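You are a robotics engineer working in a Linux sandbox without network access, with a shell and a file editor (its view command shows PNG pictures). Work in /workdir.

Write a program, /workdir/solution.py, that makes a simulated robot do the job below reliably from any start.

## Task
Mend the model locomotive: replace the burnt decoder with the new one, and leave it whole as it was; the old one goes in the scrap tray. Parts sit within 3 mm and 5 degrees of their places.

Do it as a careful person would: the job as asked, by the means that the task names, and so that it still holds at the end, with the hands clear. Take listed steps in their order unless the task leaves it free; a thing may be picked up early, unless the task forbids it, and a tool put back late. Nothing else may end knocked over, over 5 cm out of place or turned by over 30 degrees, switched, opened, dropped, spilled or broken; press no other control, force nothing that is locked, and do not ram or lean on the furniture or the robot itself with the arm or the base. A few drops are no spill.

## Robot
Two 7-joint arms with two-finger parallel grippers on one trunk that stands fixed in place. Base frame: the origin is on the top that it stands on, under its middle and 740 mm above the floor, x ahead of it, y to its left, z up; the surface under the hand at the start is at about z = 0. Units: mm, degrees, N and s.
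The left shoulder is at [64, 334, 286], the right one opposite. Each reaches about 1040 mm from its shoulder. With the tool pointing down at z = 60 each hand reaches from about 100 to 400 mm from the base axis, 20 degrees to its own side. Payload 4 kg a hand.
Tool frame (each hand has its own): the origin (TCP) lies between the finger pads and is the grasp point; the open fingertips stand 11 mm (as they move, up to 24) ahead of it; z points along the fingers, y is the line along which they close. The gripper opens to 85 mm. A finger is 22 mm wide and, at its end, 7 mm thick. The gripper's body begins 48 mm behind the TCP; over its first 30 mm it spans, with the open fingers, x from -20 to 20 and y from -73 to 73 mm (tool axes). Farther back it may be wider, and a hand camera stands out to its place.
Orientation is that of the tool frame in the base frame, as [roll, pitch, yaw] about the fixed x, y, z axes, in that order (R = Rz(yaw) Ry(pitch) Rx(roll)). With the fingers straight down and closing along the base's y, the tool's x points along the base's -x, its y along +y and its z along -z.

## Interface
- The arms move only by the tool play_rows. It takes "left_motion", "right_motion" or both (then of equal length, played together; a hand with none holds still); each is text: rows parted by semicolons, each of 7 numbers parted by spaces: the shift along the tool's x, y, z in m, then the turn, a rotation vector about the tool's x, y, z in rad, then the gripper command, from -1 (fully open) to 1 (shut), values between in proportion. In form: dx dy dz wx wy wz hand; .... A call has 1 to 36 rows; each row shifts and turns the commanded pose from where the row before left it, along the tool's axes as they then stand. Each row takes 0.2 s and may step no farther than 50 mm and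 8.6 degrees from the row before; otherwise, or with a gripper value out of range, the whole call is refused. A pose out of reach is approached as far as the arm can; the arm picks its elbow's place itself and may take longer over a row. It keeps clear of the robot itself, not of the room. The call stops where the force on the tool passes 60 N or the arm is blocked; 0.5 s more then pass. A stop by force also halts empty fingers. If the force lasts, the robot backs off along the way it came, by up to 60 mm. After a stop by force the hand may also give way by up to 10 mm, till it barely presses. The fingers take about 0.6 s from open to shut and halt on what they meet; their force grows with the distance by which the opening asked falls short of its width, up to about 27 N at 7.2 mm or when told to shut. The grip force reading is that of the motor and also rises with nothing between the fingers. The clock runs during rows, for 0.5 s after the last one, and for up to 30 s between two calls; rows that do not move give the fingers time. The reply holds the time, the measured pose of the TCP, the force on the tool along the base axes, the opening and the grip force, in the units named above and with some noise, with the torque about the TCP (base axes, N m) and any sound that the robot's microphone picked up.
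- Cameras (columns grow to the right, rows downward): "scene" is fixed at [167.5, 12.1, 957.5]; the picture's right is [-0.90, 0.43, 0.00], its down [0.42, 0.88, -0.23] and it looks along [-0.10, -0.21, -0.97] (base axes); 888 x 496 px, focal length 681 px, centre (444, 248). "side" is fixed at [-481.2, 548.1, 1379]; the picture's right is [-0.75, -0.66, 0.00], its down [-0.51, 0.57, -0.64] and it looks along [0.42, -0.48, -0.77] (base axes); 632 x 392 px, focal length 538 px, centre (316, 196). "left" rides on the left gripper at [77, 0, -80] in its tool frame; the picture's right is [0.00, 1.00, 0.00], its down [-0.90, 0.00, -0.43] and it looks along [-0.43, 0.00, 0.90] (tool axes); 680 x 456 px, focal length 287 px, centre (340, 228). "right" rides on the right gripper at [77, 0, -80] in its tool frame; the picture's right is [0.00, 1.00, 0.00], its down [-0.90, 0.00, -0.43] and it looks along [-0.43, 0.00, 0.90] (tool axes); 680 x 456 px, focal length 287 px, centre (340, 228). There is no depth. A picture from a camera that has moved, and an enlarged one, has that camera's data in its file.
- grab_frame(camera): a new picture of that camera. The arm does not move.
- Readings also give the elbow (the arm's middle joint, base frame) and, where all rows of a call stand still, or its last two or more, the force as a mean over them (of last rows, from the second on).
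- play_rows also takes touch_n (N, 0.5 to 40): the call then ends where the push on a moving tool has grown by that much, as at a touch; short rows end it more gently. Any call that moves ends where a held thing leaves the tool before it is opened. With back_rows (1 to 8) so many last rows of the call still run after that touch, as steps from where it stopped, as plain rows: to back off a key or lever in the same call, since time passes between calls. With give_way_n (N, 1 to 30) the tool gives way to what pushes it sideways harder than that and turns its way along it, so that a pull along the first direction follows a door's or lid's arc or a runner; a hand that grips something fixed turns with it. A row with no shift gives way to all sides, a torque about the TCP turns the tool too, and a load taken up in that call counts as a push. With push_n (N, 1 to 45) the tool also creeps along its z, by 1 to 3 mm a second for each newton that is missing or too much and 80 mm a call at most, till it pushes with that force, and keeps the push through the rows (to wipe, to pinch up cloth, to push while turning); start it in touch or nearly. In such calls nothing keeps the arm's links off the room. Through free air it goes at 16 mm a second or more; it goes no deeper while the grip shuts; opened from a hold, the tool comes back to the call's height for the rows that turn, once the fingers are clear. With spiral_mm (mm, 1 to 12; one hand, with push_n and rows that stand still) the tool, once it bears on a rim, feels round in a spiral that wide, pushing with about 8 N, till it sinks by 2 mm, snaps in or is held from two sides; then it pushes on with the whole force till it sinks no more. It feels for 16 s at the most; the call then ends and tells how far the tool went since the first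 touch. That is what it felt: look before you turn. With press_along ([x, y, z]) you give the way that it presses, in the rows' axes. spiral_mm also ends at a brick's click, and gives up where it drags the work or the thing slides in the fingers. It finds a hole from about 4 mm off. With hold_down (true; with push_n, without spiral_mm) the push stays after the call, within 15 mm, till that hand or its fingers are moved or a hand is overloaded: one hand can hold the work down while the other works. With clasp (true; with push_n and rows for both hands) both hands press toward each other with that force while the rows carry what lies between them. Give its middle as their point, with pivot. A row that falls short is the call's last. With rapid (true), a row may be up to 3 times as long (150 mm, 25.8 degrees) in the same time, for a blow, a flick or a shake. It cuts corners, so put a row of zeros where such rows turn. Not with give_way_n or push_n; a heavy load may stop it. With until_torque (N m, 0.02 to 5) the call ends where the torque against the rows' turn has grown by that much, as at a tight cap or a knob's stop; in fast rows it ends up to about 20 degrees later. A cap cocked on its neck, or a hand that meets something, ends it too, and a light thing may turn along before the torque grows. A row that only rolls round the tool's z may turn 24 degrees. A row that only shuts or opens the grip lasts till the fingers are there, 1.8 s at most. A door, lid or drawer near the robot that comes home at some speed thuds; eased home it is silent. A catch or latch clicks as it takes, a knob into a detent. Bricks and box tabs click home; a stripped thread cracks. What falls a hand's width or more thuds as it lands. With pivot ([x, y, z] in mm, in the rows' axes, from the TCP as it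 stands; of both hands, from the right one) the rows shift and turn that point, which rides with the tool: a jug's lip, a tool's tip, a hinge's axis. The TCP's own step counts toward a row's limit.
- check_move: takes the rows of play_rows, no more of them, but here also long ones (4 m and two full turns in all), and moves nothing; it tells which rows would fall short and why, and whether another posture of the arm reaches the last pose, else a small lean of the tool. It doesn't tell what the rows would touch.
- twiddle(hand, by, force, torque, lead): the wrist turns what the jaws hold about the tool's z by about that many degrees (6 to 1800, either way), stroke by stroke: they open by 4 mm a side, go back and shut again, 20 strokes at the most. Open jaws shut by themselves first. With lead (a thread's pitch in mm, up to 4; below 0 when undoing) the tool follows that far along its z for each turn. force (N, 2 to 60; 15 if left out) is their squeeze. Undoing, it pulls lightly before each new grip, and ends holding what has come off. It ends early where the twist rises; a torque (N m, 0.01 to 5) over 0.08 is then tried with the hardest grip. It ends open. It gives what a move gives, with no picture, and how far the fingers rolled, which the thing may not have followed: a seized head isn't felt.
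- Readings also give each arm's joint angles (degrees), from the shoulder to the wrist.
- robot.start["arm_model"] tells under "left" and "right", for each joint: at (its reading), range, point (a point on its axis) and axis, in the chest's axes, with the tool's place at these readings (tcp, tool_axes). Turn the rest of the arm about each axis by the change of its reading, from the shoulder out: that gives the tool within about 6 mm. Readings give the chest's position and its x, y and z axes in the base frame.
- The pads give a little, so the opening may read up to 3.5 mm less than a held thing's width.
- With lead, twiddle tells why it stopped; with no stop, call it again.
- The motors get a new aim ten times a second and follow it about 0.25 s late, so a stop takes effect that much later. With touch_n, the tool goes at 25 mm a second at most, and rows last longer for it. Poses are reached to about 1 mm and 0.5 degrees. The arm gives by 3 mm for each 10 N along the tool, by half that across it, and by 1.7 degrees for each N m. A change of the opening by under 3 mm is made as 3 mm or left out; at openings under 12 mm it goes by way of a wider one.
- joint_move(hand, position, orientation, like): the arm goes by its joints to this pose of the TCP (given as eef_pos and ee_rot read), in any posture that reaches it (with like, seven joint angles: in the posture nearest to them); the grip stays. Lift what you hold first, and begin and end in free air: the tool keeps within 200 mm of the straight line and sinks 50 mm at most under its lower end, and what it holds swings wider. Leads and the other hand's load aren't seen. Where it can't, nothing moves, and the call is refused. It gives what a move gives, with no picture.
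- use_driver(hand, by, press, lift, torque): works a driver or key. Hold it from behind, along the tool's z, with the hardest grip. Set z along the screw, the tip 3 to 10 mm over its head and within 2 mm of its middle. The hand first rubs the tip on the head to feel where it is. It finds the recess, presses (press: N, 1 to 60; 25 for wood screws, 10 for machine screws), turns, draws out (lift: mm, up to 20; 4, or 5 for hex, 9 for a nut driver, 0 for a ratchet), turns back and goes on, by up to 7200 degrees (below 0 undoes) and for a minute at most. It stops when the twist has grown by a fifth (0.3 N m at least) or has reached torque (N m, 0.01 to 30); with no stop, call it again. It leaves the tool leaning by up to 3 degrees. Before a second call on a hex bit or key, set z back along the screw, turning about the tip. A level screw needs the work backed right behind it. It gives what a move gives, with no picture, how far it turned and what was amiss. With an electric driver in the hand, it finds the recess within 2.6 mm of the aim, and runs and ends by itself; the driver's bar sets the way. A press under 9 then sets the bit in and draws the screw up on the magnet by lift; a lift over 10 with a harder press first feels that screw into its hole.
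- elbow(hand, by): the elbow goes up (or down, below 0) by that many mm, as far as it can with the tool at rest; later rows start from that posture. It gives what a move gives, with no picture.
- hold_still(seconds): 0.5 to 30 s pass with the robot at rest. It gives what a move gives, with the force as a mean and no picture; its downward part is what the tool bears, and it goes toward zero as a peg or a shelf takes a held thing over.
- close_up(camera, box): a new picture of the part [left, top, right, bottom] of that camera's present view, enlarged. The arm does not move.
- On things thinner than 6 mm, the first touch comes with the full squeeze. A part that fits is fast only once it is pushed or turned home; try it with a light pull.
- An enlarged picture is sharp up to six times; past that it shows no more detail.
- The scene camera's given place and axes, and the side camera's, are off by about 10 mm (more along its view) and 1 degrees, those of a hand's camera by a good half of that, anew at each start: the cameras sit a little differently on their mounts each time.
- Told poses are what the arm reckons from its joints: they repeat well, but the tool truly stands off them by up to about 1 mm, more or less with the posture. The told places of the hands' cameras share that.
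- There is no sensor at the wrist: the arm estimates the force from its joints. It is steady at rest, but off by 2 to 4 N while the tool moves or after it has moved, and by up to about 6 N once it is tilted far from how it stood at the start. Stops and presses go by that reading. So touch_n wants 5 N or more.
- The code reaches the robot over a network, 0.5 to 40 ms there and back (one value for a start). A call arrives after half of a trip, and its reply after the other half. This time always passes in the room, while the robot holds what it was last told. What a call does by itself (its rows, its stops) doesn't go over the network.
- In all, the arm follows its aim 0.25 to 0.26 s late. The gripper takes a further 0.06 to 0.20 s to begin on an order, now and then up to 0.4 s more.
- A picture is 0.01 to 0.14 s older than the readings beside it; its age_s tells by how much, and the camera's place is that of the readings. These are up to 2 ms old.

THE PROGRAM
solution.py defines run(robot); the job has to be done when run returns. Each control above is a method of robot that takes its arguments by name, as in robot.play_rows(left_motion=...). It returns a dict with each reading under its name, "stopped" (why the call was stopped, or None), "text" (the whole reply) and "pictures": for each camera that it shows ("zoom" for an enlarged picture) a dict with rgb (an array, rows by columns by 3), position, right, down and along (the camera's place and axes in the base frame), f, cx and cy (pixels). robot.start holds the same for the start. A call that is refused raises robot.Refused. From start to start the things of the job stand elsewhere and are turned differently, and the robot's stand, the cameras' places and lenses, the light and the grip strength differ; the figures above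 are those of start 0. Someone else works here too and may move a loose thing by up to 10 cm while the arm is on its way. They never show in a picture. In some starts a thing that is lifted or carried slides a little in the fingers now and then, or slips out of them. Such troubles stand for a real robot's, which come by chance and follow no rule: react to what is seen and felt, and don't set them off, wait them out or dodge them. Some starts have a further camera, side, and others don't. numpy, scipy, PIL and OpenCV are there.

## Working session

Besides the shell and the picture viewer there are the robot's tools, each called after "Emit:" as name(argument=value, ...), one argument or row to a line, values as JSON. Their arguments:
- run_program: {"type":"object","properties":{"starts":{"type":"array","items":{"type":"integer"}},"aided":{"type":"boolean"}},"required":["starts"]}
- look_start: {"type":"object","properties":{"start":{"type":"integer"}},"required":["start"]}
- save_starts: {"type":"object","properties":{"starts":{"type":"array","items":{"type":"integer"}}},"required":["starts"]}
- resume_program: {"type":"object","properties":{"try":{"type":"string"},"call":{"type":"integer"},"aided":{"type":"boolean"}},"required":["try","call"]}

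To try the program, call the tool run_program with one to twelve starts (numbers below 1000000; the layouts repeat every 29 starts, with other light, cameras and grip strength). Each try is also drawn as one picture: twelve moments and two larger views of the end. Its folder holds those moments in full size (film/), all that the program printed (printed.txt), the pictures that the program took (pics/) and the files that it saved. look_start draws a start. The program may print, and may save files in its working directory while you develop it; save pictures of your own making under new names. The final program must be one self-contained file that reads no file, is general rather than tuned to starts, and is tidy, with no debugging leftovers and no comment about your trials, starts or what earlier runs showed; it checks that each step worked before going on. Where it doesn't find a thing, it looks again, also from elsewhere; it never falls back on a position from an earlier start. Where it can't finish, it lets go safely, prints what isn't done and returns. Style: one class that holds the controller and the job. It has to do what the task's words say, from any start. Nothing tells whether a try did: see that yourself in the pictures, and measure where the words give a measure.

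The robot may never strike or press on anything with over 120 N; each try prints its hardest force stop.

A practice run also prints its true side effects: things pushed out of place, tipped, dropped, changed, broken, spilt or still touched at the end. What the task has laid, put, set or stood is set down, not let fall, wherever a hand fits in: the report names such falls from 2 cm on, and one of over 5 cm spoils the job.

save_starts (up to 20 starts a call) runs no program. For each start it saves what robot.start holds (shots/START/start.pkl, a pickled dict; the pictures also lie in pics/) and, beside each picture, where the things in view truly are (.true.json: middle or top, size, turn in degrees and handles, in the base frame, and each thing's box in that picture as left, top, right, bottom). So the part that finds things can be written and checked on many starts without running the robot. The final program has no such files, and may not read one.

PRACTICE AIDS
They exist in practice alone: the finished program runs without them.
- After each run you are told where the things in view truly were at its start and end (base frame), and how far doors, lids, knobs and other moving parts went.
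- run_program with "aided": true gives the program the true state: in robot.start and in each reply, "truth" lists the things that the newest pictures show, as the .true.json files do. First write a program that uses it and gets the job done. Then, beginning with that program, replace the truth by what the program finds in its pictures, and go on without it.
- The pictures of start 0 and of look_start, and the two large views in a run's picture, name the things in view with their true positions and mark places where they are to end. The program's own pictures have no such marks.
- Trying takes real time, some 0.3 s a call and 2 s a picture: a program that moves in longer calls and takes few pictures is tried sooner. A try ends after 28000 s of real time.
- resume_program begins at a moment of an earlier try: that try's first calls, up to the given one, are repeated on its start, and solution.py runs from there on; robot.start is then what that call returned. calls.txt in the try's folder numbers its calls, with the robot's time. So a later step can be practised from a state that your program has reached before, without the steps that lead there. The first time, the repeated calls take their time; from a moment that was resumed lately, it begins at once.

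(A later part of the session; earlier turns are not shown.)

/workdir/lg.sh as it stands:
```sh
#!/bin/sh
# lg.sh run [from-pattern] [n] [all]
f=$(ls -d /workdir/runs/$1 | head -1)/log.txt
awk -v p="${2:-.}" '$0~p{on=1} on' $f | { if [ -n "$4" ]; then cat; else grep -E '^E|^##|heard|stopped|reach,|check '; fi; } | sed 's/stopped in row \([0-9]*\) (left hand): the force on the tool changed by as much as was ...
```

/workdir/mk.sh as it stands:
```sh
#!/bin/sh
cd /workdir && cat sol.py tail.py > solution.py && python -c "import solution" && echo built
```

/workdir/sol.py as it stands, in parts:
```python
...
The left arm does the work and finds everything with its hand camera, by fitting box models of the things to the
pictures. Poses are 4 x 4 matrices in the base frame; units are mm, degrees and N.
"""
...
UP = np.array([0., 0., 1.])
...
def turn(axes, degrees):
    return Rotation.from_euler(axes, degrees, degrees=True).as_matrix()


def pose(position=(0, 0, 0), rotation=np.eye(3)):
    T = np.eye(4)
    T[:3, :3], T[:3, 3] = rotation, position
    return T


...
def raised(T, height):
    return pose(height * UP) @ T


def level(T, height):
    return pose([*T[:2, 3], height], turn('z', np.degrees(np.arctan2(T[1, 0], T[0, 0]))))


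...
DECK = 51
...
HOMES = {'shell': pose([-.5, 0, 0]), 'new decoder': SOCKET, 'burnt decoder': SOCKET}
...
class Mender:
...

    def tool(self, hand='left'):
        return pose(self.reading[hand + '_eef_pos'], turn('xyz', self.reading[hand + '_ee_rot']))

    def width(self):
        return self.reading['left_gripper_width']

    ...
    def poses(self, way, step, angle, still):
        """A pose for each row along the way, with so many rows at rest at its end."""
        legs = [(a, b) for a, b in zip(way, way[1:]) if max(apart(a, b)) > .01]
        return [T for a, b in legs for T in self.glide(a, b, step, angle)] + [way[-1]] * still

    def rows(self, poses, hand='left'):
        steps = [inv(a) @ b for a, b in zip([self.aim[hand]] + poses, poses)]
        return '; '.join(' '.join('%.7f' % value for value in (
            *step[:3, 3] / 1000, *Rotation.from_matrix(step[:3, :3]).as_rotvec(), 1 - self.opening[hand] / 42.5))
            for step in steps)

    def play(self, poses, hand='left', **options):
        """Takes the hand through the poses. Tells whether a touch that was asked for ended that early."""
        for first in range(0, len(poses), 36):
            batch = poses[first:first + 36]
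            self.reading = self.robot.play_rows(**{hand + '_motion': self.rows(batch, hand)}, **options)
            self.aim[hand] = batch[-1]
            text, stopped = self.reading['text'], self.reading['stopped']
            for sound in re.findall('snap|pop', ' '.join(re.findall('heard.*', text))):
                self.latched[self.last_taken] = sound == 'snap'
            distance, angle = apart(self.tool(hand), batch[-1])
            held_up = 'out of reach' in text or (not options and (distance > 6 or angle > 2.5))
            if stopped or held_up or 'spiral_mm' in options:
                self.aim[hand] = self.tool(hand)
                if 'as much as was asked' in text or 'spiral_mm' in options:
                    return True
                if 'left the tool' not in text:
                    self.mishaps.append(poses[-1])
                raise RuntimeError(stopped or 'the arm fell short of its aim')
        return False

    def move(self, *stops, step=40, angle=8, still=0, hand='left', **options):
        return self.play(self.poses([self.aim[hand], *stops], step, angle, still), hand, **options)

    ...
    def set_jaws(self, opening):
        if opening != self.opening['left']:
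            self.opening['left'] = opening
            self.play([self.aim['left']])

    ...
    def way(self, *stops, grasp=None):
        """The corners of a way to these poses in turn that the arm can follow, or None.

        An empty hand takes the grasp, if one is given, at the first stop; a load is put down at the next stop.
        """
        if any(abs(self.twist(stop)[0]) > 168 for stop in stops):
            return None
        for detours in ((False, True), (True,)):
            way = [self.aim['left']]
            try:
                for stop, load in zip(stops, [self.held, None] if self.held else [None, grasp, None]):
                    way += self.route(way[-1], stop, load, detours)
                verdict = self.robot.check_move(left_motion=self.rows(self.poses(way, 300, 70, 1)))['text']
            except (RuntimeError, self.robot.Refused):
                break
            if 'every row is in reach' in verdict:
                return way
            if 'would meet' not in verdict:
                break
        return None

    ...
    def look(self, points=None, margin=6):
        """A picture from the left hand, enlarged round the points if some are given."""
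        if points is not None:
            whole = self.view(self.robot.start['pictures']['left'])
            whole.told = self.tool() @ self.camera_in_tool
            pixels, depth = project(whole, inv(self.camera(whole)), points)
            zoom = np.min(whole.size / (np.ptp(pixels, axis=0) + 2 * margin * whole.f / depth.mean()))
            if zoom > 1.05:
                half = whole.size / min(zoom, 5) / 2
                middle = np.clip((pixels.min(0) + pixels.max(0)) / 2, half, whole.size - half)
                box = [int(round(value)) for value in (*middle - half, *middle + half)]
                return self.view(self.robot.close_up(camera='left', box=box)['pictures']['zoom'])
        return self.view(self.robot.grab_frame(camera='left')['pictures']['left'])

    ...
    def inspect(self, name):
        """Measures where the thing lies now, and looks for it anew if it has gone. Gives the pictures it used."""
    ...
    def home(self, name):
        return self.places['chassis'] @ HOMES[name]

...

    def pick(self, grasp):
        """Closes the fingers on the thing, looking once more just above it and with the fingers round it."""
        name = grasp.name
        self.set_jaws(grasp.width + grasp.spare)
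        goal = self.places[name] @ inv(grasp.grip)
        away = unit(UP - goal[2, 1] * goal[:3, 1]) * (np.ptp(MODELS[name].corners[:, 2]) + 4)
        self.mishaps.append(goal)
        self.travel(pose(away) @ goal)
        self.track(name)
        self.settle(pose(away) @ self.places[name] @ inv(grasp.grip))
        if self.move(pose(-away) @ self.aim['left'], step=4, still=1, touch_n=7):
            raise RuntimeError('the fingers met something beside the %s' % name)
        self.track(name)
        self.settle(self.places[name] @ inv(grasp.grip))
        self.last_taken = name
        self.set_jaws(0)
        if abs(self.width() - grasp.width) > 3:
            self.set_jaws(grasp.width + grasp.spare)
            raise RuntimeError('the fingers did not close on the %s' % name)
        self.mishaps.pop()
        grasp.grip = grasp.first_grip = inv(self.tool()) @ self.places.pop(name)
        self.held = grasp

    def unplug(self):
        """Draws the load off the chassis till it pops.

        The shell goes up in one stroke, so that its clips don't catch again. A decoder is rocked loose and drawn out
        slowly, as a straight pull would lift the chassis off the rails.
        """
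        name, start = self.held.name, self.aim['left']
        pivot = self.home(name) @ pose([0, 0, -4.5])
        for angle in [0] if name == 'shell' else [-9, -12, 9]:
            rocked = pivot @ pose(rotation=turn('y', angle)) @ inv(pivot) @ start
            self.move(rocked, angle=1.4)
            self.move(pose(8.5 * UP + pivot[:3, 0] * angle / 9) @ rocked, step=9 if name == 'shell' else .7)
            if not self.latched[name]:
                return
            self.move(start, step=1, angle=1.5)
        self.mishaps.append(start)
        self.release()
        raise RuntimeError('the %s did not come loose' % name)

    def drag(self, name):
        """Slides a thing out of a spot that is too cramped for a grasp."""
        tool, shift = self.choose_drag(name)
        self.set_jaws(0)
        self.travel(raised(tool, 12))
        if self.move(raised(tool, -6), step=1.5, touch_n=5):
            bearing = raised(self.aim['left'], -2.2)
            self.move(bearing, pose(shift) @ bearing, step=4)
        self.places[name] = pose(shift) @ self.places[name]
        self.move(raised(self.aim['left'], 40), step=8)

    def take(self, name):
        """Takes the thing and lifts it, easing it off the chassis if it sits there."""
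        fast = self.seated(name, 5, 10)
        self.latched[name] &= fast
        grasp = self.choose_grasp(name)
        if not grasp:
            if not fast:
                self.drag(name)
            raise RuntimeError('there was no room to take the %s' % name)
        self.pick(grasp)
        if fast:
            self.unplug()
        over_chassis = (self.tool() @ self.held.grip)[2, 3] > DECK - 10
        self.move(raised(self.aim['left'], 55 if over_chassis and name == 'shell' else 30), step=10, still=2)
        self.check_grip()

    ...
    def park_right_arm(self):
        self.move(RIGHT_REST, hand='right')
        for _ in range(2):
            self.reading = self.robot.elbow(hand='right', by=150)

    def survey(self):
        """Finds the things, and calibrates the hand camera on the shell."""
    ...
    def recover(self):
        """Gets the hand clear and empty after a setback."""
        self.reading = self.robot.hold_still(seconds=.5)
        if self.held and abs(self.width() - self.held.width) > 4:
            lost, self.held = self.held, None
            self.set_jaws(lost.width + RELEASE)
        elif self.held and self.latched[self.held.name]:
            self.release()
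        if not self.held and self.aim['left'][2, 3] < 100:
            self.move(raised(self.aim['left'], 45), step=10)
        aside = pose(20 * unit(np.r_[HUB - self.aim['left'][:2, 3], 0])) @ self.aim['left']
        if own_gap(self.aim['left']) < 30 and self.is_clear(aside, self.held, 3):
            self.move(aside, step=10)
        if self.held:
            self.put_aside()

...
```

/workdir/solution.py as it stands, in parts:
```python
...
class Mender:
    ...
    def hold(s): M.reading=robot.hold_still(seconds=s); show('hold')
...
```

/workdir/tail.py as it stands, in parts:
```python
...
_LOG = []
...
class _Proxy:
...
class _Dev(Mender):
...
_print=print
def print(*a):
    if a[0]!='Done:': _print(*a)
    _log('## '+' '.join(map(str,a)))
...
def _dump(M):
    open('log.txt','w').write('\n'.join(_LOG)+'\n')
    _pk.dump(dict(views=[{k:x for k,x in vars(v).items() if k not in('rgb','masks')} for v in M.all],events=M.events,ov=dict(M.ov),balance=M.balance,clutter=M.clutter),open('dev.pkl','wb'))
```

```bash
cd /workdir; grep -n "self.robot\.[a-z_]*(" sol.py; python - <<'E'
s=open('sol.py').read()
def rep(a,b):
    global s
    assert s.count(a)==1,(s.count(a),a)
    s=s.replace(a,b)
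rep("""    def tool(self, hand='left'):
""","""    def ask(self, control, **arguments):
        \"\"\"Calls the robot, and notes from the sounds in its reply whether a part has snapped in or popped out.\"\"\"
        reply = getattr(self.robot, control)(**arguments)
        for sound in re.findall('snap|pop', ' '.join(re.findall('heard.*', reply['text']))):
            self.latched[self.last_taken] = sound == 'snap'
        return reply

    def tool(self, hand='left'):
""")
rep("""self.robot.play_rows(**{hand + '_motion': self.rows(batch, hand)}, **options)""","""self.ask('play_rows', **{hand + '_motion': self.rows(batch, hand)}, **options)""")
rep("""            for sound in re.findall('snap|pop', ' '.join(re.findall('heard.*', text))):
                self.latched[self.last_taken] = sound == 'snap'
""","")
rep("self.robot.check_move(left_motion","self.ask('check_move', left_motion")
rep("self.robot.close_up(camera","self.ask('close_up', camera")
rep("self.robot.grab_frame(camera","self.ask('grab_frame', camera")
rep("self.robot.elbow(hand","self.ask('elbow', hand")
rep("self.robot.hold_still(seconds","self.ask('hold_still', seconds")
rep("""        self.last_taken = name
        self.set_jaws(0)
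        if abs(self.width() - grasp.width) > 3:
""","""        tool = self.shut_on(name)
        if abs(self.width() - grasp.width) > 3:
""")
rep("inv(self.tool()) @ self.places.pop(name)","inv(tool) @ self.places.pop(name)")
rep("""    def pick(self, grasp):
""",'''    def shut_on(self, name):
        """Shuts the fingers, and gives the pose of the tool as they took hold.

        On a clipped-on shell they shut with the hand already rising: the squeeze alone may free the clips, which catch
        again unless the shell leaves at once.
        """
        start, tool = self.aim['left'], self.tool()
        self.last_taken = name
        if name != 'shell' or not self.latched[name]:
            self.set_jaws(0)
            return self.tool()
        self.opening['left'] = 0
        self.move(raised(start, 16), step=3.3)
        if self.latched[name]:
            self.move(raised(start, 2), step=1.5)
        return raised(tool, 2.5)

    def pick(self, grasp):
''')
i=s.index("    def unplug(self"); j=s.index("    def drag(self")
s=s[:i]+'''    def unplug(self):
        """Rocks a decoder loose and draws it slowly out; a straight pull would lift the chassis off the rails."""
        name, start = self.held.name, self.aim['left']
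        pivot = self.home(name) @ pose([0, 0, -4.5])
        for angle in (-9, -12, 9):
            rocked = pivot @ pose(rotation=turn('y', angle)) @ inv(pivot) @ start
            self.move(rocked, angle=1.4)
            self.move(pose(8.5 * UP + pivot[:3, 0] * angle / 9) @ rocked, step=.7)
            if not self.latched[name]:
                return
            self.move(start, step=1, angle=1.5)

'''+s[j:]
rep("""        if fast:
            self.unplug()
""","""        if fast and name != 'shell':
            self.unplug()
        if self.latched[name]:
            self.mishaps.append(self.aim['left'])
            raise RuntimeError('the %s did not come loose' % name)
""")
open('sol.py','w').write(s)
E
awk 'length>120{print NR": "$0}' sol.py; cat sol.py tail.py > solution.py; cat >> solution.py <<'E'

def run(robot):
    P=_Proxy(robot); M=_Dev(P); so=M.shut_on
    def shut(name):
        side=np.random.default_rng(int(sum(robot.start['pictures']['left']['rgb'][100,100:120,0].astype(int)))).choice([-1.2,-.8,.8,1.2])
        M.move(M.aim['left']@pose([0,side,0]),still=1); return so(name)
    M.shut_on=shut
    try:
        M.park_right_arm(); M.survey(); M.inspect('shell'); M.places['chassis']=level(M.places['shell'],DECK)@inv(HOMES['shell']); M.take('shell')
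    except Exception: print(_tb.format_exc()[-100:])
    _print([l[l.index('heard'):] for l in _LOG if 'heard' in l],_LOG[-1][-75:]); _dump(M)
E
python -c "import solution"
```

```text
330:            self.reading = self.robot.play_rows(**{hand + '_motion': self.rows(batch, hand)}, **options)
422:                verdict = self.robot.check_move(left_motion=self.rows(self.poses(way, 300, 70, 1)))['text']
463:                return self.view(self.robot.close_up(camera='left', box=box)['pictures']['zoom'])
464:        return self.view(self.robot.grab_frame(camera='left')['pictures']['left'])
1120:            self.reading = self.robot.elbow(hand='right', by=150)
1212:        self.reading = self.robot.hold_still(seconds=.5)
```

Emit:
run_program(
  starts=[114,104,115,116,117,118,119,120],
  aided=true,
)

```text
start 114: the program ran to its end; ended at 72 s after 46 calls; force stops 0; side effects: lc shell is still touched; picture: runs/041_start114/film.png
truly, at the start (base frame, mm): new decoder middle [214.0, -71.0, 10.0], turned -116.0 degrees; locomotive shell middle [180.0, -220.0, 79.0], turned -90.0 degrees; scrap top [80.0, -220.0, 4.0], turned 159.0 degrees; locomotive leaflet middle [390.0, -240.0, 133.0], turned -84.0 degrees; locomotive chassis middle [180.0, -220.0, 46.0], turned -90.0 degrees; scrap tray middle [80.0, -220.0, 11.0], turned 159.0 degrees; antistatic pad middle [160.0, -55.0, 6.0], turned -90.0 degrees
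truly, at the end (base frame, mm): new decoder middle [214.0, -71.0, 10.0], turned -116.0 degrees; locomotive shell middle [182.0, -220.0, 149.0], turned -90.0 degrees; scrap top [80.0, -220.0, 4.0], turned 159.0 degrees; locomotive chassis middle [181.0, -220.0, 46.0], turned -90.0 degrees; scrap tray middle [80.0, -220.0, 11.0], turned 159.0 degrees; locomotive leaflet middle [390.0, -240.0, 133.0], turned -84.0 degrees; antistatic pad middle [160.0, -55.0, 6.0], turned -90.0 degrees; blue plug middle [179.0, 80.0, 7.0], turned -90.0 degrees; blue lead middle [65.0, 109.0, 3.0]; blue plug middle [179.0, 138.0, 7.0], turned -90.0 degrees
['heard: pop']  hand [-3.1 -0.8 27.9 0.0 -0.5 -0.2] truth [182.0, -220.0, 149.0] y-90.0 t0

start 104: the program ran to its end; ended at 72 s after 45 calls; force stops 0; side effects: lc shell is still touched; picture: runs/041_start104/film.png
truly, at the start (base frame, mm): new decoder middle [257.0, -197.0, 10.0], turned -23.0 degrees; locomotive shell middle [180.0, -219.0, 79.0], turned -90.0 degrees; scrap top [68.0, -171.0, 4.0], turned -131.0 degrees; locomotive leaflet middle [400.0, -289.0, 133.0], turned -88.0 degrees; wiring chart middle [469.0, 295.0, 145.0], turned -90.0 degrees
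truly, at the end (base frame, mm): new decoder middle [257.0, -197.0, 10.0], turned -23.0 degrees; locomotive shell middle [179.0, -220.0, 146.0], turned -90.0 degrees; scrap top [68.0, -171.0, 4.0], turned -131.0 degrees; locomotive chassis middle [180.0, -220.0, 46.0], turned -90.0 degrees; scrap tray middle [68.0, -171.0, 11.0], turned -131.0 degrees; antistatic pad middle [160.0, -55.0, 6.0], turned -90.0 degrees; locomotive leaflet middle [400.0, -289.0, 133.0], turned -88.0 degrees; blue plug middle [178.0, 80.0, 7.0], turned -90.0 degrees; blue lead middle [65.0, 109.0, 3.0]; blue plug middle [178.0, 138.0, 7.0], turned -90.0 degrees
['heard: pop'] hand [-2.5 -0.8 30.4 -0.1 -0.0 -0.0] truth [179.0, -220.0, 146.0] y-90.0 t0

start 115: the program ran to its end; ended at 69 s after 44 calls; force stops 0; side effects: lc shell is still touched; picture: runs/041_start115/film.png
truly, at the start (base frame, mm): new decoder middle [162.0, 26.0, 10.0], turned -159.0 degrees; locomotive shell middle [180.0, -220.0, 79.0], turned -90.0 degrees; scrap top [87.0, -230.0, 4.0], turned -176.0 degrees; locomotive leaflet middle [345.0, -223.0, 133.0], turned -95.0 degrees; locomotive chassis middle [180.0, -220.0, 46.0], turned -90.0 degrees; wiring chart middle [469.0, 295.0, 145.0], turned -90.0 degrees
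truly, at the end (base frame, mm): new decoder middle [162.0, 26.0, 10.0], turned -159.0 degrees; locomotive shell middle [181.0, -220.0, 150.0], turned -90.0 degrees; scrap top [87.0, -230.0, 4.0], turned -176.0 degrees; locomotive chassis middle [180.0, -220.0, 46.0], turned -90.0 degrees; locomotive leaflet middle [345.0, -223.0, 133.0], turned -95.0 degrees; scrap tray middle [87.0, -230.0, 11.0], turned -176.0 degrees; antistatic pad middle [160.0, -55.0, 6.0], turned -90.0 degrees; blue plug middle [179.0, 80.0, 7.0], turned -90.0 degrees; blue lead middle [65.0, 109.0, 3.0]; blue plug middle [179.0, 138.0, 7.0], turned -90.0 degrees; yellow plug middle [176.0, 204.0, 7.0], turned -90.0 degrees
['heard: pop'] n hand [-2.6 -1.3 27.0 0.1 -0.2 0.1] truth [181.0, -220.0, 150.0] y-90.0 t0

start 116: the program ran to its end; ended at 72 s after 46 calls; force stops 0; side effects: lc shell is still touched; picture: runs/041_start116/film.png
truly, at the start (base frame, mm): new decoder middle [272.0, -247.0, 10.0], turned 47.0 degrees; locomotive shell middle [180.0, -219.0, 79.0], turned -90.0 degrees; scrap top [91.0, -194.0, 4.0], turned 78.0 degrees; locomotive leaflet middle [407.0, -227.0, 133.0], turned -88.0 degrees; locomotive chassis middle [180.0, -220.0, 46.0], turned -90.0 degrees; scrap tray middle [91.0, -194.0, 11.0], turned 78.0 degrees; wiring chart middle [469.0, 295.0, 145.0], turned -90.0 degrees
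truly, at the end (base frame, mm): new decoder middle [272.0, -247.0, 10.0], turned 47.0 degrees; locomotive shell middle [180.0, -220.0, 149.0], turned -90.0 degrees; scrap top [91.0, -194.0, 4.0], turned 78.0 degrees; locomotive chassis middle [180.0, -220.0, 46.0], turned -90.0 degrees; scrap tray middle [91.0, -194.0, 11.0], turned 78.0 degrees; antistatic pad middle [160.0, -55.0, 6.0], turned -90.0 degrees; locomotive leaflet middle [407.0, -227.0, 133.0], turned -88.0 degrees; blue plug middle [178.0, 80.0, 7.0], turned -90.0 degrees; blue lead middle [65.0, 109.0, 3.0]; blue plug middle [178.0, 138.0, 7.0], turned -90.0 degrees
['heard: pop'] n hand [-2.8 -0.4 28.2 0.1 0.0 -0.2] truth [180.0, -220.0, 149.0] y-90.0 t0

start 117: the program ran to its end; ended at 69 s after 45 calls; force stops 0; side effects: lc shell is still touched; picture: runs/041_start117/film.png
truly, at the start (base frame, mm): new decoder middle [127.0, 38.0, 10.0], turned -121.0 degrees; locomotive shell middle [180.0, -220.0, 79.0], turned -90.0 degrees; scrap top [74.0, -190.0, 4.0], turned -6.0 degrees; locomotive leaflet middle [380.0, -165.0, 133.0], turned -80.0 degrees; locomotive chassis middle [180.0, -220.0, 46.0], turned -90.0 degrees
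truly, at the end (base frame, mm): new decoder middle [127.0, 38.0, 10.0], turned -121.0 degrees; locomotive shell middle [180.0, -217.0, 127.0], turned -90.0 degrees; scrap top [74.0, -190.0, 4.0], turned -6.0 degrees; locomotive chassis middle [180.0, -220.0, 46.0], turned -90.0 degrees; scrap tray middle [74.0, -190.0, 11.0], turned -6.0 degrees; locomotive leaflet middle [380.0, -165.0, 133.0], turned -80.0 degrees; antistatic pad middle [160.0, -55.0, 6.0], turned -90.0 degrees; blue plug middle [179.0, 80.0, 7.0], turned -90.0 degrees; blue lead middle [65.0, 109.0, 3.0]; blue plug middle [179.0, 138.0, 7.0], turned -90.0 degrees
Error('the %s has slid in the fingers' % held.name)
RuntimeError: the shell has slid in the fingers

['heard: pop']  the fingers' % held.name)
RuntimeError: the shell has slid in the fingers

start 118: the program ran to its end; ended at 71 s after 43 calls; force stops 0; side effects: lc shell is still touched; picture: runs/041_start118/film.png
truly, at the start (base frame, mm): new decoder middle [249.0, -224.0, 10.0], turned 11.0 degrees; locomotive shell middle [180.0, -219.0, 79.0], turned -90.0 degrees; scrap top [68.0, -166.0, 4.0], turned -37.0 degrees; locomotive leaflet middle [397.0, -226.0, 133.0], turned -90.0 degrees; locomotive chassis middle [180.0, -220.0, 46.0], turned -90.0 degrees; antistatic pad middle [160.0, -55.0, 6.0], turned -90.0 degrees; scrap tray middle [68.0, -166.0, 11.0], turned -37.0 degrees; wiring chart middle [469.0, 295.0, 145.0], turned -90.0 degrees
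truly, at the end (base frame, mm): new decoder middle [249.0, -224.0, 10.0], turned 11.0 degrees; locomotive shell middle [179.0, -220.0, 149.0], turned -90.0 degrees; scrap top [68.0, -166.0, 4.0], turned -37.0 degrees; locomotive chassis middle [180.0, -220.0, 46.0], turned -90.0 degrees; scrap tray middle [68.0, -166.0, 11.0], turned -37.0 degrees; locomotive leaflet middle [397.0, -226.0, 133.0], turned -90.0 degrees; antistatic pad middle [160.0, -55.0, 6.0], turned -90.0 degrees; blue plug middle [178.0, 80.0, 7.0], turned -90.0 degrees; blue lead middle [65.0, 109.0, 3.0]; blue plug middle [178.0, 138.0, 7.0], turned -90.0 degrees; yellow plug middle [176.0, 204.0, 7.0], turned -90.0 degrees
['heard: pop'] in hand [-3.2 0.1 27.3 0.3 0.1 -0.3] truth [179.0, -220.0, 149.0] y-90.0 t1

start 119: the program ran to its end; ended at 70 s after 43 calls; force stops 0; side effects: lc shell is still touched; picture: runs/041_start119/film.png
truly, at the start (base frame, mm): new decoder middle [257.0, -24.0, 10.0], turned 34.0 degrees; locomotive shell middle [180.0, -219.0, 79.0], turned -90.0 degrees; scrap top [81.0, -152.0, 4.0], turned -1.0 degrees; locomotive leaflet middle [406.0, -279.0, 133.0], turned -83.0 degrees; locomotive chassis middle [180.0, -220.0, 46.0], turned -90.0 degrees; wiring chart middle [469.0, 295.0, 145.0], turned -90.0 degrees; scrap tray middle [81.0, -152.0, 11.0], turned -1.0 degrees
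truly, at the end (base frame, mm): new decoder middle [257.0, -24.0, 10.0], turned 34.0 degrees; locomotive shell middle [181.0, -220.0, 149.0], turned -90.0 degrees; scrap top [81.0, -152.0, 4.0], turned -1.0 degrees; locomotive chassis middle [180.0, -220.0, 46.0], turned -90.0 degrees; scrap tray middle [81.0, -152.0, 11.0], turned -1.0 degrees; antistatic pad middle [160.0, -55.0, 6.0], turned -90.0 degrees; locomotive leaflet middle [406.0, -279.0, 133.0], turned -83.0 degrees; blue plug middle [178.0, 80.0, 7.0], turned -90.0 degrees; blue lead middle [65.0, 109.0, 3.0]; blue plug middle [178.0, 138.0, 7.0], turned -90.0 degrees; yellow plug middle [176.0, 204.0, 7.0], turned -90.0 degrees
['heard: pop']  hand [-2.4 -0.3 26.7 -0.4 0.2 -0.1] truth [181.0, -220.0, 149.0] y-90.0 t1

start 120: the program ran to its end; ended at 70 s after 43 calls; force stops 0; side effects: lc shell is still touched; picture: runs/041_start120/film.png
truly, at the start (base frame, mm): new decoder middle [280.0, -278.0, 10.0], turned 179.0 degrees; locomotive shell middle [180.0, -220.0, 79.0], turned -90.0 degrees; scrap top [68.0, -123.0, 4.0], turned 95.0 degrees; locomotive leaflet middle [429.0, -170.0, 133.0], turned -90.0 degrees; locomotive chassis middle [180.0, -220.0, 46.0], turned -90.0 degrees; wiring chart middle [469.0, 295.0, 145.0], turned -90.0 degrees
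truly, at the end (base frame, mm): new decoder middle [280.0, -278.0, 10.0], turned 179.0 degrees; locomotive shell middle [180.0, -219.0, 150.0], turned -90.0 degrees; scrap top [68.0, -123.0, 4.0], turned 95.0 degrees; locomotive chassis middle [180.0, -220.0, 46.0], turned -90.0 degrees; scrap tray middle [68.0, -123.0, 11.0], turned 95.0 degrees; antistatic pad middle [160.0, -55.0, 6.0], turned -90.0 degrees; locomotive leaflet middle [429.0, -170.0, 133.0], turned -90.0 degrees; blue plug middle [179.0, 80.0, 7.0], turned -90.0 degrees; blue lead middle [65.0, 109.0, 3.0]; blue plug middle [179.0, 138.0, 7.0], turned -90.0 degrees
['heard: pop']  hand [-3.4 -1.1 28.2 0.3 -0.1 -0.3] truth [180.0, -219.0, 150.0] y-90.0 t0
```

```bash
cd /workdir; python - <<'E'
s=open('sol.py').read()
def rep(a,b):
    global s
    assert s.count(a)==1,(s.count(a),a)
    s=s.replace(a,b)
i=s.index("    def rows(self"); j=s.index("            self.aim[hand] = batch[-1]")
print(s[i:j])
s=s[:i]+'''    def rows(self, poses, hand='left', openings=None):
        steps = [inv(a) @ b for a, b in zip([self.aim[hand]] + poses, poses)]
        rows = [(*step[:3, 3] / 1000, *Rotation.from_matrix(step[:3, :3]).as_rotvec(), 1 - opening / 42.5)
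                for step, opening in zip(steps, openings or [self.opening[hand]] * len(steps))]
        return '; '.join(' '.join('%.7f' % value for value in row) for row in rows)

    def play(self, poses, hand='left', openings=None, **options):
        """Takes the hand through the poses. Tells whether a touch that was asked for ended that early."""
        for first in range(0, len(poses), 36):
            batch = poses[first:first + 36]
            self.reading = self.ask('play_rows', **{hand + '_motion': self.rows(batch, hand, openings)}, **options)
'''+s[j:]
rep("""        self.opening['left'] = 0
        self.move(raised(start, 16), step=3.3)
""","""        self.move(raised(start, -3))
        wide, self.opening['left'] = self.opening['left'], 0
        self.play([raised(start, 3 * row) for row in range(6)], openings=[wide] + [0] * 5)
""")
rep("return raised(tool, 2.5)","return raised(tool, 2)")
open('sol.py','w').write(s)
E
awk 'length>120{print NR": "$0}' sol.py; ./mk.sh; grep -v "check " runs/041_start117/log.txt | tail -5 | cut -c1-160
```

```text
    def rows(self, poses, hand='left'):
        steps = [inv(a) @ b for a, b in zip([self.aim[hand]] + poses, poses)]
        return '; '.join(' '.join('%.7f' % value for value in (
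            *step[:3, 3] / 1000, *Rotation.from_matrix(step[:3, :3]).as_rotvec(), 1 - self.opening[hand] / 42.5))
            for step in steps)

    def play(self, poses, hand='left', **options):
        """Takes the hand through the poses. Tells whether a touch that was asked for ended that early."""
        for first in range(0, len(poses), 36):
            batch = poses[first:first + 36]
            self.reading = self.ask('play_rows', **{hand + '_motion': self.rows(batch, hand)}, **options)

built
 44   t69 p8 [180.8 -223.8 149.3] [179.9 0.3 -90.0] F[0.6 0.0 -0.3] w38.1  
E11 grip shell [180.9 -231.2 101.4 0.6 -25.6 -90.2] v[10] in hand [7.6 -0.1 47.8 0.7 25.9 0.2] truth [180.0, -217.0, 127.0] y-90.0 t26
## Error('the %s has slid in the fingers' % held.name)
RuntimeError: the shell has slid in the fingers
```

Emit:
run_program(
  starts=[114,121,122,123,124,125,126,127],
  aided=true,
)

```text
start 114: the program ran to its end; ended at 262 s after 186 calls; force stops 0; side effects: none; picture: runs/042_start114/film.png
truly, at the start (base frame, mm): new decoder middle [214.0, -71.0, 10.0], turned -116.0 degrees; locomotive shell middle [180.0, -220.0, 79.0], turned -90.0 degrees; scrap top [80.0, -220.0, 4.0], turned 159.0 degrees; locomotive leaflet middle [390.0, -240.0, 133.0], turned -84.0 degrees; locomotive chassis middle [180.0, -220.0, 46.0], turned -90.0 degrees; scrap tray middle [80.0, -220.0, 11.0], turned 159.0 degrees; antistatic pad middle [160.0, -55.0, 6.0], turned -90.0 degrees
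truly, at the end (base frame, mm): new decoder middle [180.0, -240.0, 64.0], turned -90.0 degrees; locomotive shell middle [180.0, -220.0, 79.0], turned -90.0 degrees; burnt decoder middle [86.0, -213.0, 14.0], turned 39.0 degrees; scrap top [80.0, -220.0, 4.0], turned 159.0 degrees; locomotive chassis middle [180.0, -220.0, 46.0], turned -90.0 degrees; scrap tray middle [80.0, -220.0, 11.0], turned 159.0 degrees; locomotive leaflet middle [390.0, -240.0, 133.0], turned -84.0 degrees; antistatic pad middle [160.0, -55.0, 6.0], turned -90.0 degrees; blue plug middle [179.0, 80.0, 7.0], turned -90.0 degrees; blue lead middle [65.0, 109.0, 3.0]; blue plug middle [179.0, 138.0, 7.0], turned -90.0 degrees
calls 186 checks 53 pics 41 sim 262 real 474 cpu 73

start 121: the program ran to its end; ended at 277 s after 196 calls; force stops 0; side effects: none; picture: runs/042_start121/film.png
truly, at the start (base frame, mm): new decoder middle [228.0, -9.0, 10.0], turned 64.0 degrees; locomotive shell middle [180.0, -219.0, 79.0], turned -90.0 degrees; scrap top [63.0, -155.0, 4.0], turned -120.0 degrees; locomotive leaflet middle [387.0, -287.0, 133.0], turned -95.0 degrees; wiring chart middle [469.0, 295.0, 145.0], turned -90.0 degrees
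truly, at the end (base frame, mm): new decoder middle [181.0, -239.0, 64.0], turned -90.0 degrees; locomotive shell middle [181.0, -219.0, 79.0], turned -90.0 degrees; burnt decoder middle [64.0, -151.0, 14.0], turned -120.0 degrees; scrap top [63.0, -155.0, 4.0], turned -120.0 degrees; locomotive chassis middle [181.0, -220.0, 46.0], turned -90.0 degrees; scrap tray middle [63.0, -155.0, 11.0], turned -120.0 degrees; locomotive leaflet middle [387.0, -287.0, 133.0], turned -95.0 degrees; antistatic pad middle [160.0, -55.0, 6.0], turned -90.0 degrees; blue plug middle [178.0, 80.0, 7.0], turned -90.0 degrees; blue lead middle [65.0, 109.0, 3.0]; blue plug middle [178.0, 138.0, 7.0], turned -90.0 degrees
calls 196 checks 53 pics 41 sim 277 real 457 cpu 76

start 122: the program ran to its end; ended at 290 s after 192 calls; force stops 0; side effects: none; picture: runs/042_start122/film.png
truly, at the start (base frame, mm): new decoder middle [41.0, -241.0, 10.0], turned 47.0 degrees; locomotive shell middle [180.0, -220.0, 79.0], turned -90.0 degrees; scrap top [68.0, -113.0, 4.0], turned 84.0 degrees; locomotive leaflet middle [411.0, -259.0, 133.0], turned -86.0 degrees; wiring chart middle [469.0, 295.0, 145.0], turned -90.0 degrees; locomotive chassis middle [180.0, -220.0, 46.0], turned -90.0 degrees
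truly, at the end (base frame, mm): new decoder middle [181.0, -239.0, 64.0], turned -90.0 degrees; locomotive shell middle [180.0, -218.0, 79.0], turned -90.0 degrees; burnt decoder middle [70.0, -113.0, 14.0], turned -95.0 degrees; scrap top [68.0, -113.0, 4.0], turned 84.0 degrees; locomotive chassis middle [180.0, -219.0, 46.0], turned -90.0 degrees; scrap tray middle [68.0, -113.0, 11.0], turned 84.0 degrees; locomotive leaflet middle [411.0, -259.0, 133.0], turned -86.0 degrees; antistatic pad middle [160.0, -55.0, 6.0], turned -90.0 degrees; blue plug middle [179.0, 80.0, 7.0], turned -90.0 degrees; blue lead middle [65.0, 109.0, 3.0]; blue plug middle [179.0, 138.0, 7.0], turned -90.0 degrees
calls 192 checks 51 pics 40 sim 290 real 498 cpu 71

start 123: the program ran to its end; ended at 535 s after 337 calls; force stops 0; side effects: none; picture: runs/042_start123/film.png
truly, at the start (base frame, mm): new decoder middle [179.0, 19.0, 10.0], turned -151.0 degrees; locomotive shell middle [180.0, -220.0, 79.0], turned -90.0 degrees; scrap top [66.0, -117.0, 4.0], turned -175.0 degrees; locomotive leaflet middle [331.0, -276.0, 133.0], turned -90.0 degrees; wiring chart middle [469.0, 295.0, 145.0], turned -90.0 degrees; locomotive chassis middle [180.0, -220.0, 46.0], turned -90.0 degrees
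truly, at the end (base frame, mm): new decoder middle [179.0, -241.0, 64.0], turned -90.0 degrees; locomotive shell middle [179.0, -220.0, 79.0], turned -90.0 degrees; burnt decoder middle [67.0, -117.0, 14.0], turned -85.0 degrees; scrap top [66.0, -117.0, 4.0], turned -175.0 degrees; locomotive chassis middle [179.0, -221.0, 46.0], turned -90.0 degrees; locomotive leaflet middle [331.0, -276.0, 133.0], turned -90.0 degrees; scrap tray middle [66.0, -117.0, 11.0], turned -175.0 degrees; antistatic pad middle [160.0, -55.0, 6.0], turned -90.0 degrees; blue plug middle [180.0, 80.0, 7.0], turned -93.0 degrees; blue lead middle [66.0, 111.0, 3.0]; blue plug middle [179.0, 138.0, 7.0], turned -90.0 degrees
Setback: the new decoder is not where it was
calls 337 checks 100 pics 70 sim 535 real 841 cpu 159

start 124: the program ran to its end; ended at 255 s after 188 calls; force stops 0; side effects: none; picture: runs/042_start124/film.png
truly, at the start (base frame, mm): new decoder middle [245.0, -342.0, 10.0], turned -95.0 degrees; locomotive shell middle [180.0, -219.0, 79.0], turned -90.0 degrees; scrap top [72.0, -115.0, 4.0], turned 13.0 degrees; locomotive leaflet middle [419.0, -266.0, 133.0], turned -86.0 degrees; locomotive chassis middle [180.0, -220.0, 46.0], turned -90.0 degrees; wiring chart middle [469.0, 295.0, 145.0], turned -90.0 degrees; scrap tray middle [72.0, -115.0, 11.0], turned 13.0 degrees
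truly, at the end (base frame, mm): new decoder middle [180.0, -240.0, 64.0], turned -90.0 degrees; locomotive shell middle [180.0, -219.0, 79.0], turned -90.0 degrees; burnt decoder middle [73.0, -115.0, 14.0], turned -78.0 degrees; scrap top [72.0, -115.0, 4.0], turned 13.0 degrees; locomotive chassis middle [180.0, -220.0, 46.0], turned -90.0 degrees; scrap tray middle [72.0, -115.0, 11.0], turned 13.0 degrees; antistatic pad middle [160.0, -55.0, 6.0], turned -90.0 degrees; locomotive leaflet middle [419.0, -266.0, 133.0], turned -86.0 degrees; blue plug middle [178.0, 80.0, 7.0], turned -90.0 degrees; blue lead middle [65.0, 109.0, 3.0]; blue plug middle [178.0, 138.0, 7.0], turned -90.0 degrees
calls 188 checks 53 pics 41 sim 255 real 427 cpu 68

start 125: the program ran to its end; ended at 316 s after 241 calls; force stops 0; side effects: none; picture: runs/042_start125/film.png
truly, at the start (base frame, mm): new decoder middle [255.0, -52.0, 10.0], turned -145.0 degrees; locomotive shell middle [180.0, -220.0, 79.0], turned -90.0 degrees; scrap top [64.0, -124.0, 4.0], turned 175.0 degrees; locomotive leaflet middle [405.0, -237.0, 133.0], turned -94.0 degrees; locomotive chassis middle [180.0, -220.0, 46.0], turned -90.0 degrees; wiring chart middle [469.0, 295.0, 145.0], turned -90.0 degrees
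truly, at the end (base frame, mm): new decoder middle [179.0, -240.0, 64.0], turned -90.0 degrees; locomotive shell middle [179.0, -219.0, 79.0], turned -90.0 degrees; burnt decoder middle [64.0, -125.0, 14.0], turned -94.0 degrees; scrap top [64.0, -124.0, 4.0], turned 175.0 degrees; locomotive chassis middle [179.0, -220.0, 46.0], turned -90.0 degrees; scrap tray middle [64.0, -124.0, 11.0], turned 175.0 degrees; locomotive leaflet middle [405.0, -237.0, 133.0], turned -94.0 degrees; antistatic pad middle [160.0, -55.0, 6.0], turned -90.0 degrees; blue plug middle [179.0, 80.0, 7.0], turned -90.0 degrees; blue lead middle [65.0, 109.0, 3.0]; blue plug middle [179.0, 138.0, 7.0], turned -90.0 degrees
Setback: the arm fell short of its aim
calls 241 checks 88 pics 45 sim 316 real 531 cpu 89

start 126: the program ran to its end; ended at 284 s after 199 calls; force stops 0; side effects: none; picture: runs/042_start126/film.png
truly, at the start (base frame, mm): new decoder middle [47.0, -76.0, 10.0], turned -96.0 degrees; locomotive shell middle [180.0, -219.0, 79.0], turned -90.0 degrees; scrap top [90.0, -154.0, 4.0], turned -171.0 degrees; locomotive leaflet middle [373.0, -280.0, 133.0], turned -88.0 degrees; locomotive chassis middle [180.0, -220.0, 46.0], turned -90.0 degrees; scrap tray middle [90.0, -154.0, 11.0], turned -171.0 degrees; wiring chart middle [469.0, 295.0, 145.0], turned -90.0 degrees
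truly, at the end (base frame, mm): locomotive shell middle [180.0, -220.0, 79.0], turned -90.0 degrees; burnt decoder middle [92.0, -155.0, 14.0], turned -52.0 degrees; scrap top [90.0, -154.0, 4.0], turned -171.0 degrees; locomotive chassis middle [180.0, -220.0, 46.0], turned -90.0 degrees; scrap tray middle [90.0, -154.0, 11.0], turned -171.0 degrees; locomotive leaflet middle [373.0, -280.0, 133.0], turned -88.0 degrees; antistatic pad middle [160.0, -55.0, 6.0], turned -90.0 degrees; blue plug middle [178.0, 80.0, 7.0], turned -90.0 degrees; blue lead middle [65.0, 109.0, 3.0]; blue plug middle [178.0, 138.0, 7.0], turned -90.0 degrees
calls 199 checks 55 pics 41 sim 284 real 460 cpu 84

start 127: the program ran to its end; ended at 261 s after 192 calls; force stops 0; side effects: none; picture: runs/042_start127/film.png
truly, at the start (base frame, mm): new decoder middle [229.0, -81.0, 10.0], turned -14.0 degrees; locomotive shell middle [180.0, -219.0, 79.0], turned -90.0 degrees; scrap top [87.0, -166.0, 4.0], turned -66.0 degrees; locomotive leaflet middle [408.0, -266.0, 133.0], turned -83.0 degrees; locomotive chassis middle [180.0, -220.0, 46.0], turned -90.0 degrees; antistatic pad middle [160.0, -55.0, 6.0], turned -90.0 degrees; blue plug middle [178.0, 80.0, 7.0], turned -90.0 degrees; scrap tray middle [87.0, -166.0, 11.0], turned -66.0 degrees; blue plug middle [178.0, 138.0, 7.0], turned -90.0 degrees; wiring chart middle [469.0, 295.0, 145.0], turned -90.0 degrees
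truly, at the end (base frame, mm): new decoder middle [180.0, -242.0, 64.0], turned -90.0 degrees; locomotive shell middle [180.0, -221.0, 79.0], turned -89.0 degrees; burnt decoder middle [90.0, -167.0, 14.0], turned -65.0 degrees; scrap top [87.0, -166.0, 4.0], turned -66.0 degrees; locomotive chassis middle [180.0, -221.0, 46.0], turned -90.0 degrees; scrap tray middle [87.0, -166.0, 11.0], turned -66.0 degrees; locomotive leaflet middle [408.0, -266.0, 133.0], turned -83.0 degrees; antistatic pad middle [160.0, -55.0, 6.0], turned -90.0 degrees; blue plug middle [178.0, 80.0, 7.0], turned -90.0 degrees; blue lead middle [65.0, 109.0, 3.0]; blue plug middle [178.0, 138.0, 7.0], turned -90.0 degrees
calls 192 checks 53 pics 42 sim 261 real 459 cpu 70
```

```bash
cd /workdir; ./lg.sh '042_start123' 'Done: putting the burnt' 60; echo; grep -B4 -A2 "Setback" runs/042_start125/log.txt | cut -c1-220; grep -c "heard: snap" runs/042*/log.txt | tr '\n' ' '
```

```text
## Done: putting the burnt in the scrap tray
E23 search new [179.8 17.7 9.5 0.3 0.1 -151.2] v[23, 24] like 0.85 cpu 5 tr[179, 19, 10] y-151.0 t0
## pick new w18 tool [183 19 32 -180 -10 -151]
E24 track new [179.8 17.7 9.5 0.3 0.1 -151.2] v[25] share 0.00 tr[251, -38, 9] y-153.0 t90
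## Setback: the new is not where it was
E25 search new [179.8 17.7 9.5 0.3 0.1 -151.2] v[26, 27] like 0.00 cpu 0 tr[251, -38, 9] y-153.0 t90
E26 search new [252.8 -39.2 7.1 87.1 1.2 -153.9] v[28, 29, 30] like 0.53 cpu 7 tr[251, -38, 9] y-153.0 t90
E27 search new [252.6 -39.9 9.0 90.6 0.3 -152.6] v[31, 32] like 0.73 cpu 4 tr[251, -38, 9] y-153.0 t90
146   check row 12, 13, 14 (row 12: joint 4 at its end (1 is at the shoulder); short by 8.0 mm and 26.0 degrees
147   check row 11, 12, 13 (row 11: joint 4 at its end (1 is at the shoulder); short by 18.0 mm and 22.0 degrees ALT
## pick new w30 tool [248 -31 28 -180 -21 -63]
E28 track new [252.4 -39.8 9.0 90.7 0.3 -153.1] v[33] share 0.85 tr[251, -38, 9] y-153.0 t90
E29 track new [252.5 -39.9 9.3 90.2 0.3 -153.3] v[34] share 0.81 tr[251, -38, 9] y-153.0 t90
E30 grip new [252.0 -39.8 39.9 89.7 0.2 -153.7] v[35] in hand [2.5 0.4 20.9 69.7 0.4 90.1] tr[251, -38, 40] y-154.0 t90
163   check row 5, 6, 7 (row 5: joint 4 at its end (1 is at the shoulder); short by 5.0 mm and 16.0 degrees
164   check row 6, 7, 8, 11, 12, 13 (row 6: joint 6 at its end (1 is at the shoulder); short by 71.0 mm and 0.0 degrees
   ... 3 checks
E31 grip new [63.9 107.2 42.5 41.4 0.7 -104.7] v[36] in hand [1.9 0.8 21.4 69.2 0.2 89.5] tr[63, 109, 42] y-105.0 t42
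174   t267 p5 [73.0 105.8 28.2] [-179.8 27.6 -15.6] F[1.2 -1.4 0.3] w30.0 T6 TOUCH row 5
E32 grip new [64.9 107.1 8.4 41.6 0.2 -105.2] v[37] in hand [1.9 1.0 21.4 69.2 0.2 89.5] tr[64, 109, 8] y-106.0 t43
E33 search new [64.8 106.7 8.3 41.5 0.2 -105.4] v[38, 39] like 0.90 cpu 4 tr[64, 109, 8] y-106.0 t41
## pick new w30 tool [68 106 28 180 -18 165]
E34 track new [65.0 106.8 7.8 41.4 -0.2 -105.3] v[40] share 0.98 tr[64, 109, 8] y-106.0 t41
E35 track new [65.2 106.9 7.4 41.5 -0.3 -105.4] v[41] share 0.98 tr[64, 109, 8] y-106.0 t41
E36 grip new [64.3 106.5 36.3 41.6 -0.0 -105.2] v[42] in hand [-3.2 -0.8 21.2 60.0 -0.3 -90.5] tr[63, 108, 38] y-106.0 t41
E37 grip new [127.2 28.0 43.6 42.0 -0.1 -120.1] v[43] in hand [-3.3 -0.9 21.1 60.0 -0.3 -90.5] tr[126, 30, 45] y-121.0 t41
E38 search new [126.1 26.9 7.6 41.8 -0.2 -120.3] v[44, 45] like 0.90 cpu 4 tr[125, 29, 8] y-120.0 t41
## pick new w30 tool [124 28 28 180 -2 -30]
E39 track new [125.6 27.3 7.4 41.0 -0.0 -120.3] v[46] share 1.00 tr[125, 29, 8] y-120.0 t41
E40 track new [125.3 27.5 7.1 40.5 -0.4 -120.8] v[47] share 0.89 tr[125, 29, 8] y-120.0 t41
E41 grip new [124.8 27.5 38.6 41.0 -0.7 -121.2] v[48] in hand [2.1 0.6 19.2 40.5 0.3 90.5] tr[125, 29, 39] y-121.0 t41
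E42 grip new [192.1 19.9 43.9 42.1 0.1 -105.1] v[49] in hand [2.0 0.8 19.2 40.5 0.3 90.5] tr[192, 21, 44] y-105.0 t42
E43 search new [192.9 19.8 8.2 42.2 0.6 -104.3] v[50, 51] like 0.89 cpu 4 tr[192, 21, 8] y-105.0 t41
## pick new w30 tool [184 22 30 179 22 165]
E44 track new [193.4 19.4 8.2 43.1 0.5 -103.9] v[52] share 0.85 tr[192, 21, 8] y-105.0 t41
E45 track new [193.6 19.4 8.3 41.8 0.2 -104.8] v[53] share 0.88 tr[192, 21, 8] y-105.0 t41
E46 grip new [193.4 17.5 38.0 40.9 -0.1 -104.5] v[54] in hand [-0.3 -1.0 24.3 19.1 0.0 -90] tr[192, 20, 38] y-105.0 t41
E47 board chassis [180.3 -221.8 49.7 -0.1 0.3 -89.9] v[55] share 0.96 tr[180, -220, 46] y-90.0 t0
E48 grip new [197.7 -241.4 124.3 0.2 -0.0 -89.5] v[56] in hand [-0.3 -1.1 24.3 19.1 0.0 -90] tr[196, -240, 126] y-90.0 t1
E49 grip new [180.9 -242.1 91.4 -0.3 0.1 -89.7] v[57] in hand [-0.2 -1.1 24.4 19.1 0.0 -90] tr[180, -241, 93] y-90.0 t0
275   t407 p11 [188.7 -241.1 91.5] [179.8 -19.4 -179.7] F[0.9 -1.1 0.8] w30.0 T6 TOUCH row 10
276   t414 p3 [188.9 -240.1 84.9] [179.8 -20.3 -179.9] F[1.4 -2.2 1.3] w30.0  the left tool went since the first touch: [0.4, 1.3, -6.4] | heard: snap | stopped in row 3 (left
E50 search new [180.1 -241.4 64.4 0.2 -0.3 -90.2] v[58, 59] like 0.80 cpu 5 tr[179, -240, 64] y-90.0 t1
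E51 board chassis [180.1 -221.4 51.0 -0.0 -0.0 -90.1] v[58, 59] share 0.86 tr[179, -220, 46] y-90.0 t0
## Done: plugging the new in
E52 search shell [40.4 -213.8 0.6 -0.1 0.3 149.5] v[60, 61] like 0.89 cpu 4 tr[40, -212, 29] y150.0 t0
## pick shell w38 tool [38 -212 27 180 0 150]
E53 track shell [40.3 -213.7 0.1 -0.0 0.2 149.6] v[62] share 0.89 tr[40, -212, 29] y150.0 t0
E54 track shell [40.1 -213.6 0.3 -0.0 0.2 149.7] v[63] share 0.90 tr[40, -212, 29] y150.0 t0
E55 grip shell [36.2 -212.2 19.3 1.1 -15.9 149.7] v[64] in hand [1.1 -0.8 37.4 1.1 16.2 -0.2] tr[44, -215, 46] y149.0 t17
E56 board chassis [180.0 -220.8 49.8 -0.1 0.1 -89.8] v[65] share 1.00 tr[179, -220, 46] y-90.0 t0
E57 grip shell [178.7 -150.3 110.3 -0.3 -1.4 -90.6] v[66] in hand [2.9 -0.6 38.4 1.3 17.5 0.3] tr[178, -147, 137] y-90.0 t4
E58 grip shell [180.5 -220.7 80.0 -0.1 0.1 -89.8] v[67] in hand [2.9 -0.6 38.4 1.2 17.5 0.3] tr[180, -218, 106] y-90.0 t3
323   t502 p13 [180.5 -229.4 93.5] [178.7 17.8 -89.9] F[0.6 -1.1 2.2] w38.0 T6 TOUCH row 11
325   t523 p15 [179.9 -231.6 89.8] [179.5 17.9 -89.8] F[2.0 9.1 27.8] w38.0 T30 heard: snap
E59 search shell [180.6 -222.0 50.7 0.6 0.0 -90] v[68, 69] like 0.92 cpu 2 tr[179, -220, 79] y-90.0 t0
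## Done: putting the shell back on

E1 search shell [180.5 -223.2 42.2 2.8 -1.5 -90.8] v[0, 1, 2] like 0.86 cpu 3 truth [180.0, -220.0, 79.0] y-90.0 t0
 14   check left hand would fall short: row 1, 2 (row 1: the arm would meet the other arm; short by 5.0 mm and 0.0 degrees; another posture of the arm reaches the last pose)
 15   check left hand would fall short: row 3, 4 (row 3: the arm would meet the other arm; short by 5.0 mm and 0.0 degrees; another posture of the arm reaches the last pose)
 16   t24 p9 [176.9 -262.6 190.7] [-179.8 -0.2 -11.4] F[-1.3 -1.1 -0.8] w54.4  left hand out of reach, approached as far as the arm can: row 7 (row 7: the arm would meet the other arm; short by 6.0 mm and 0.0 degrees)
## Setback: the arm fell short of its aim
 17   t26 h1 [176.8 -262.4 190.4] [-180.0 -0.2 -11.3] F[-0.9 -0.6 -0.6] w54.4  
 18   check left hand would fall short: row 1, 2, 3, 4 (row 1: the arm would meet the other arm; short by 55.0 mm and 39.0 degrees; another posture of the arm reaches the last pose)
runs/042_start114/log.txt:2 runs/042_start121/log.txt:2 runs/042_start122/log.txt:2 runs/042_start123/log.txt:2 runs/042_start124/log.txt:2 runs/042_start125/log.txt:2 runs/042_start126/log.txt:2 runs/042_start127/log.txt:2 
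```

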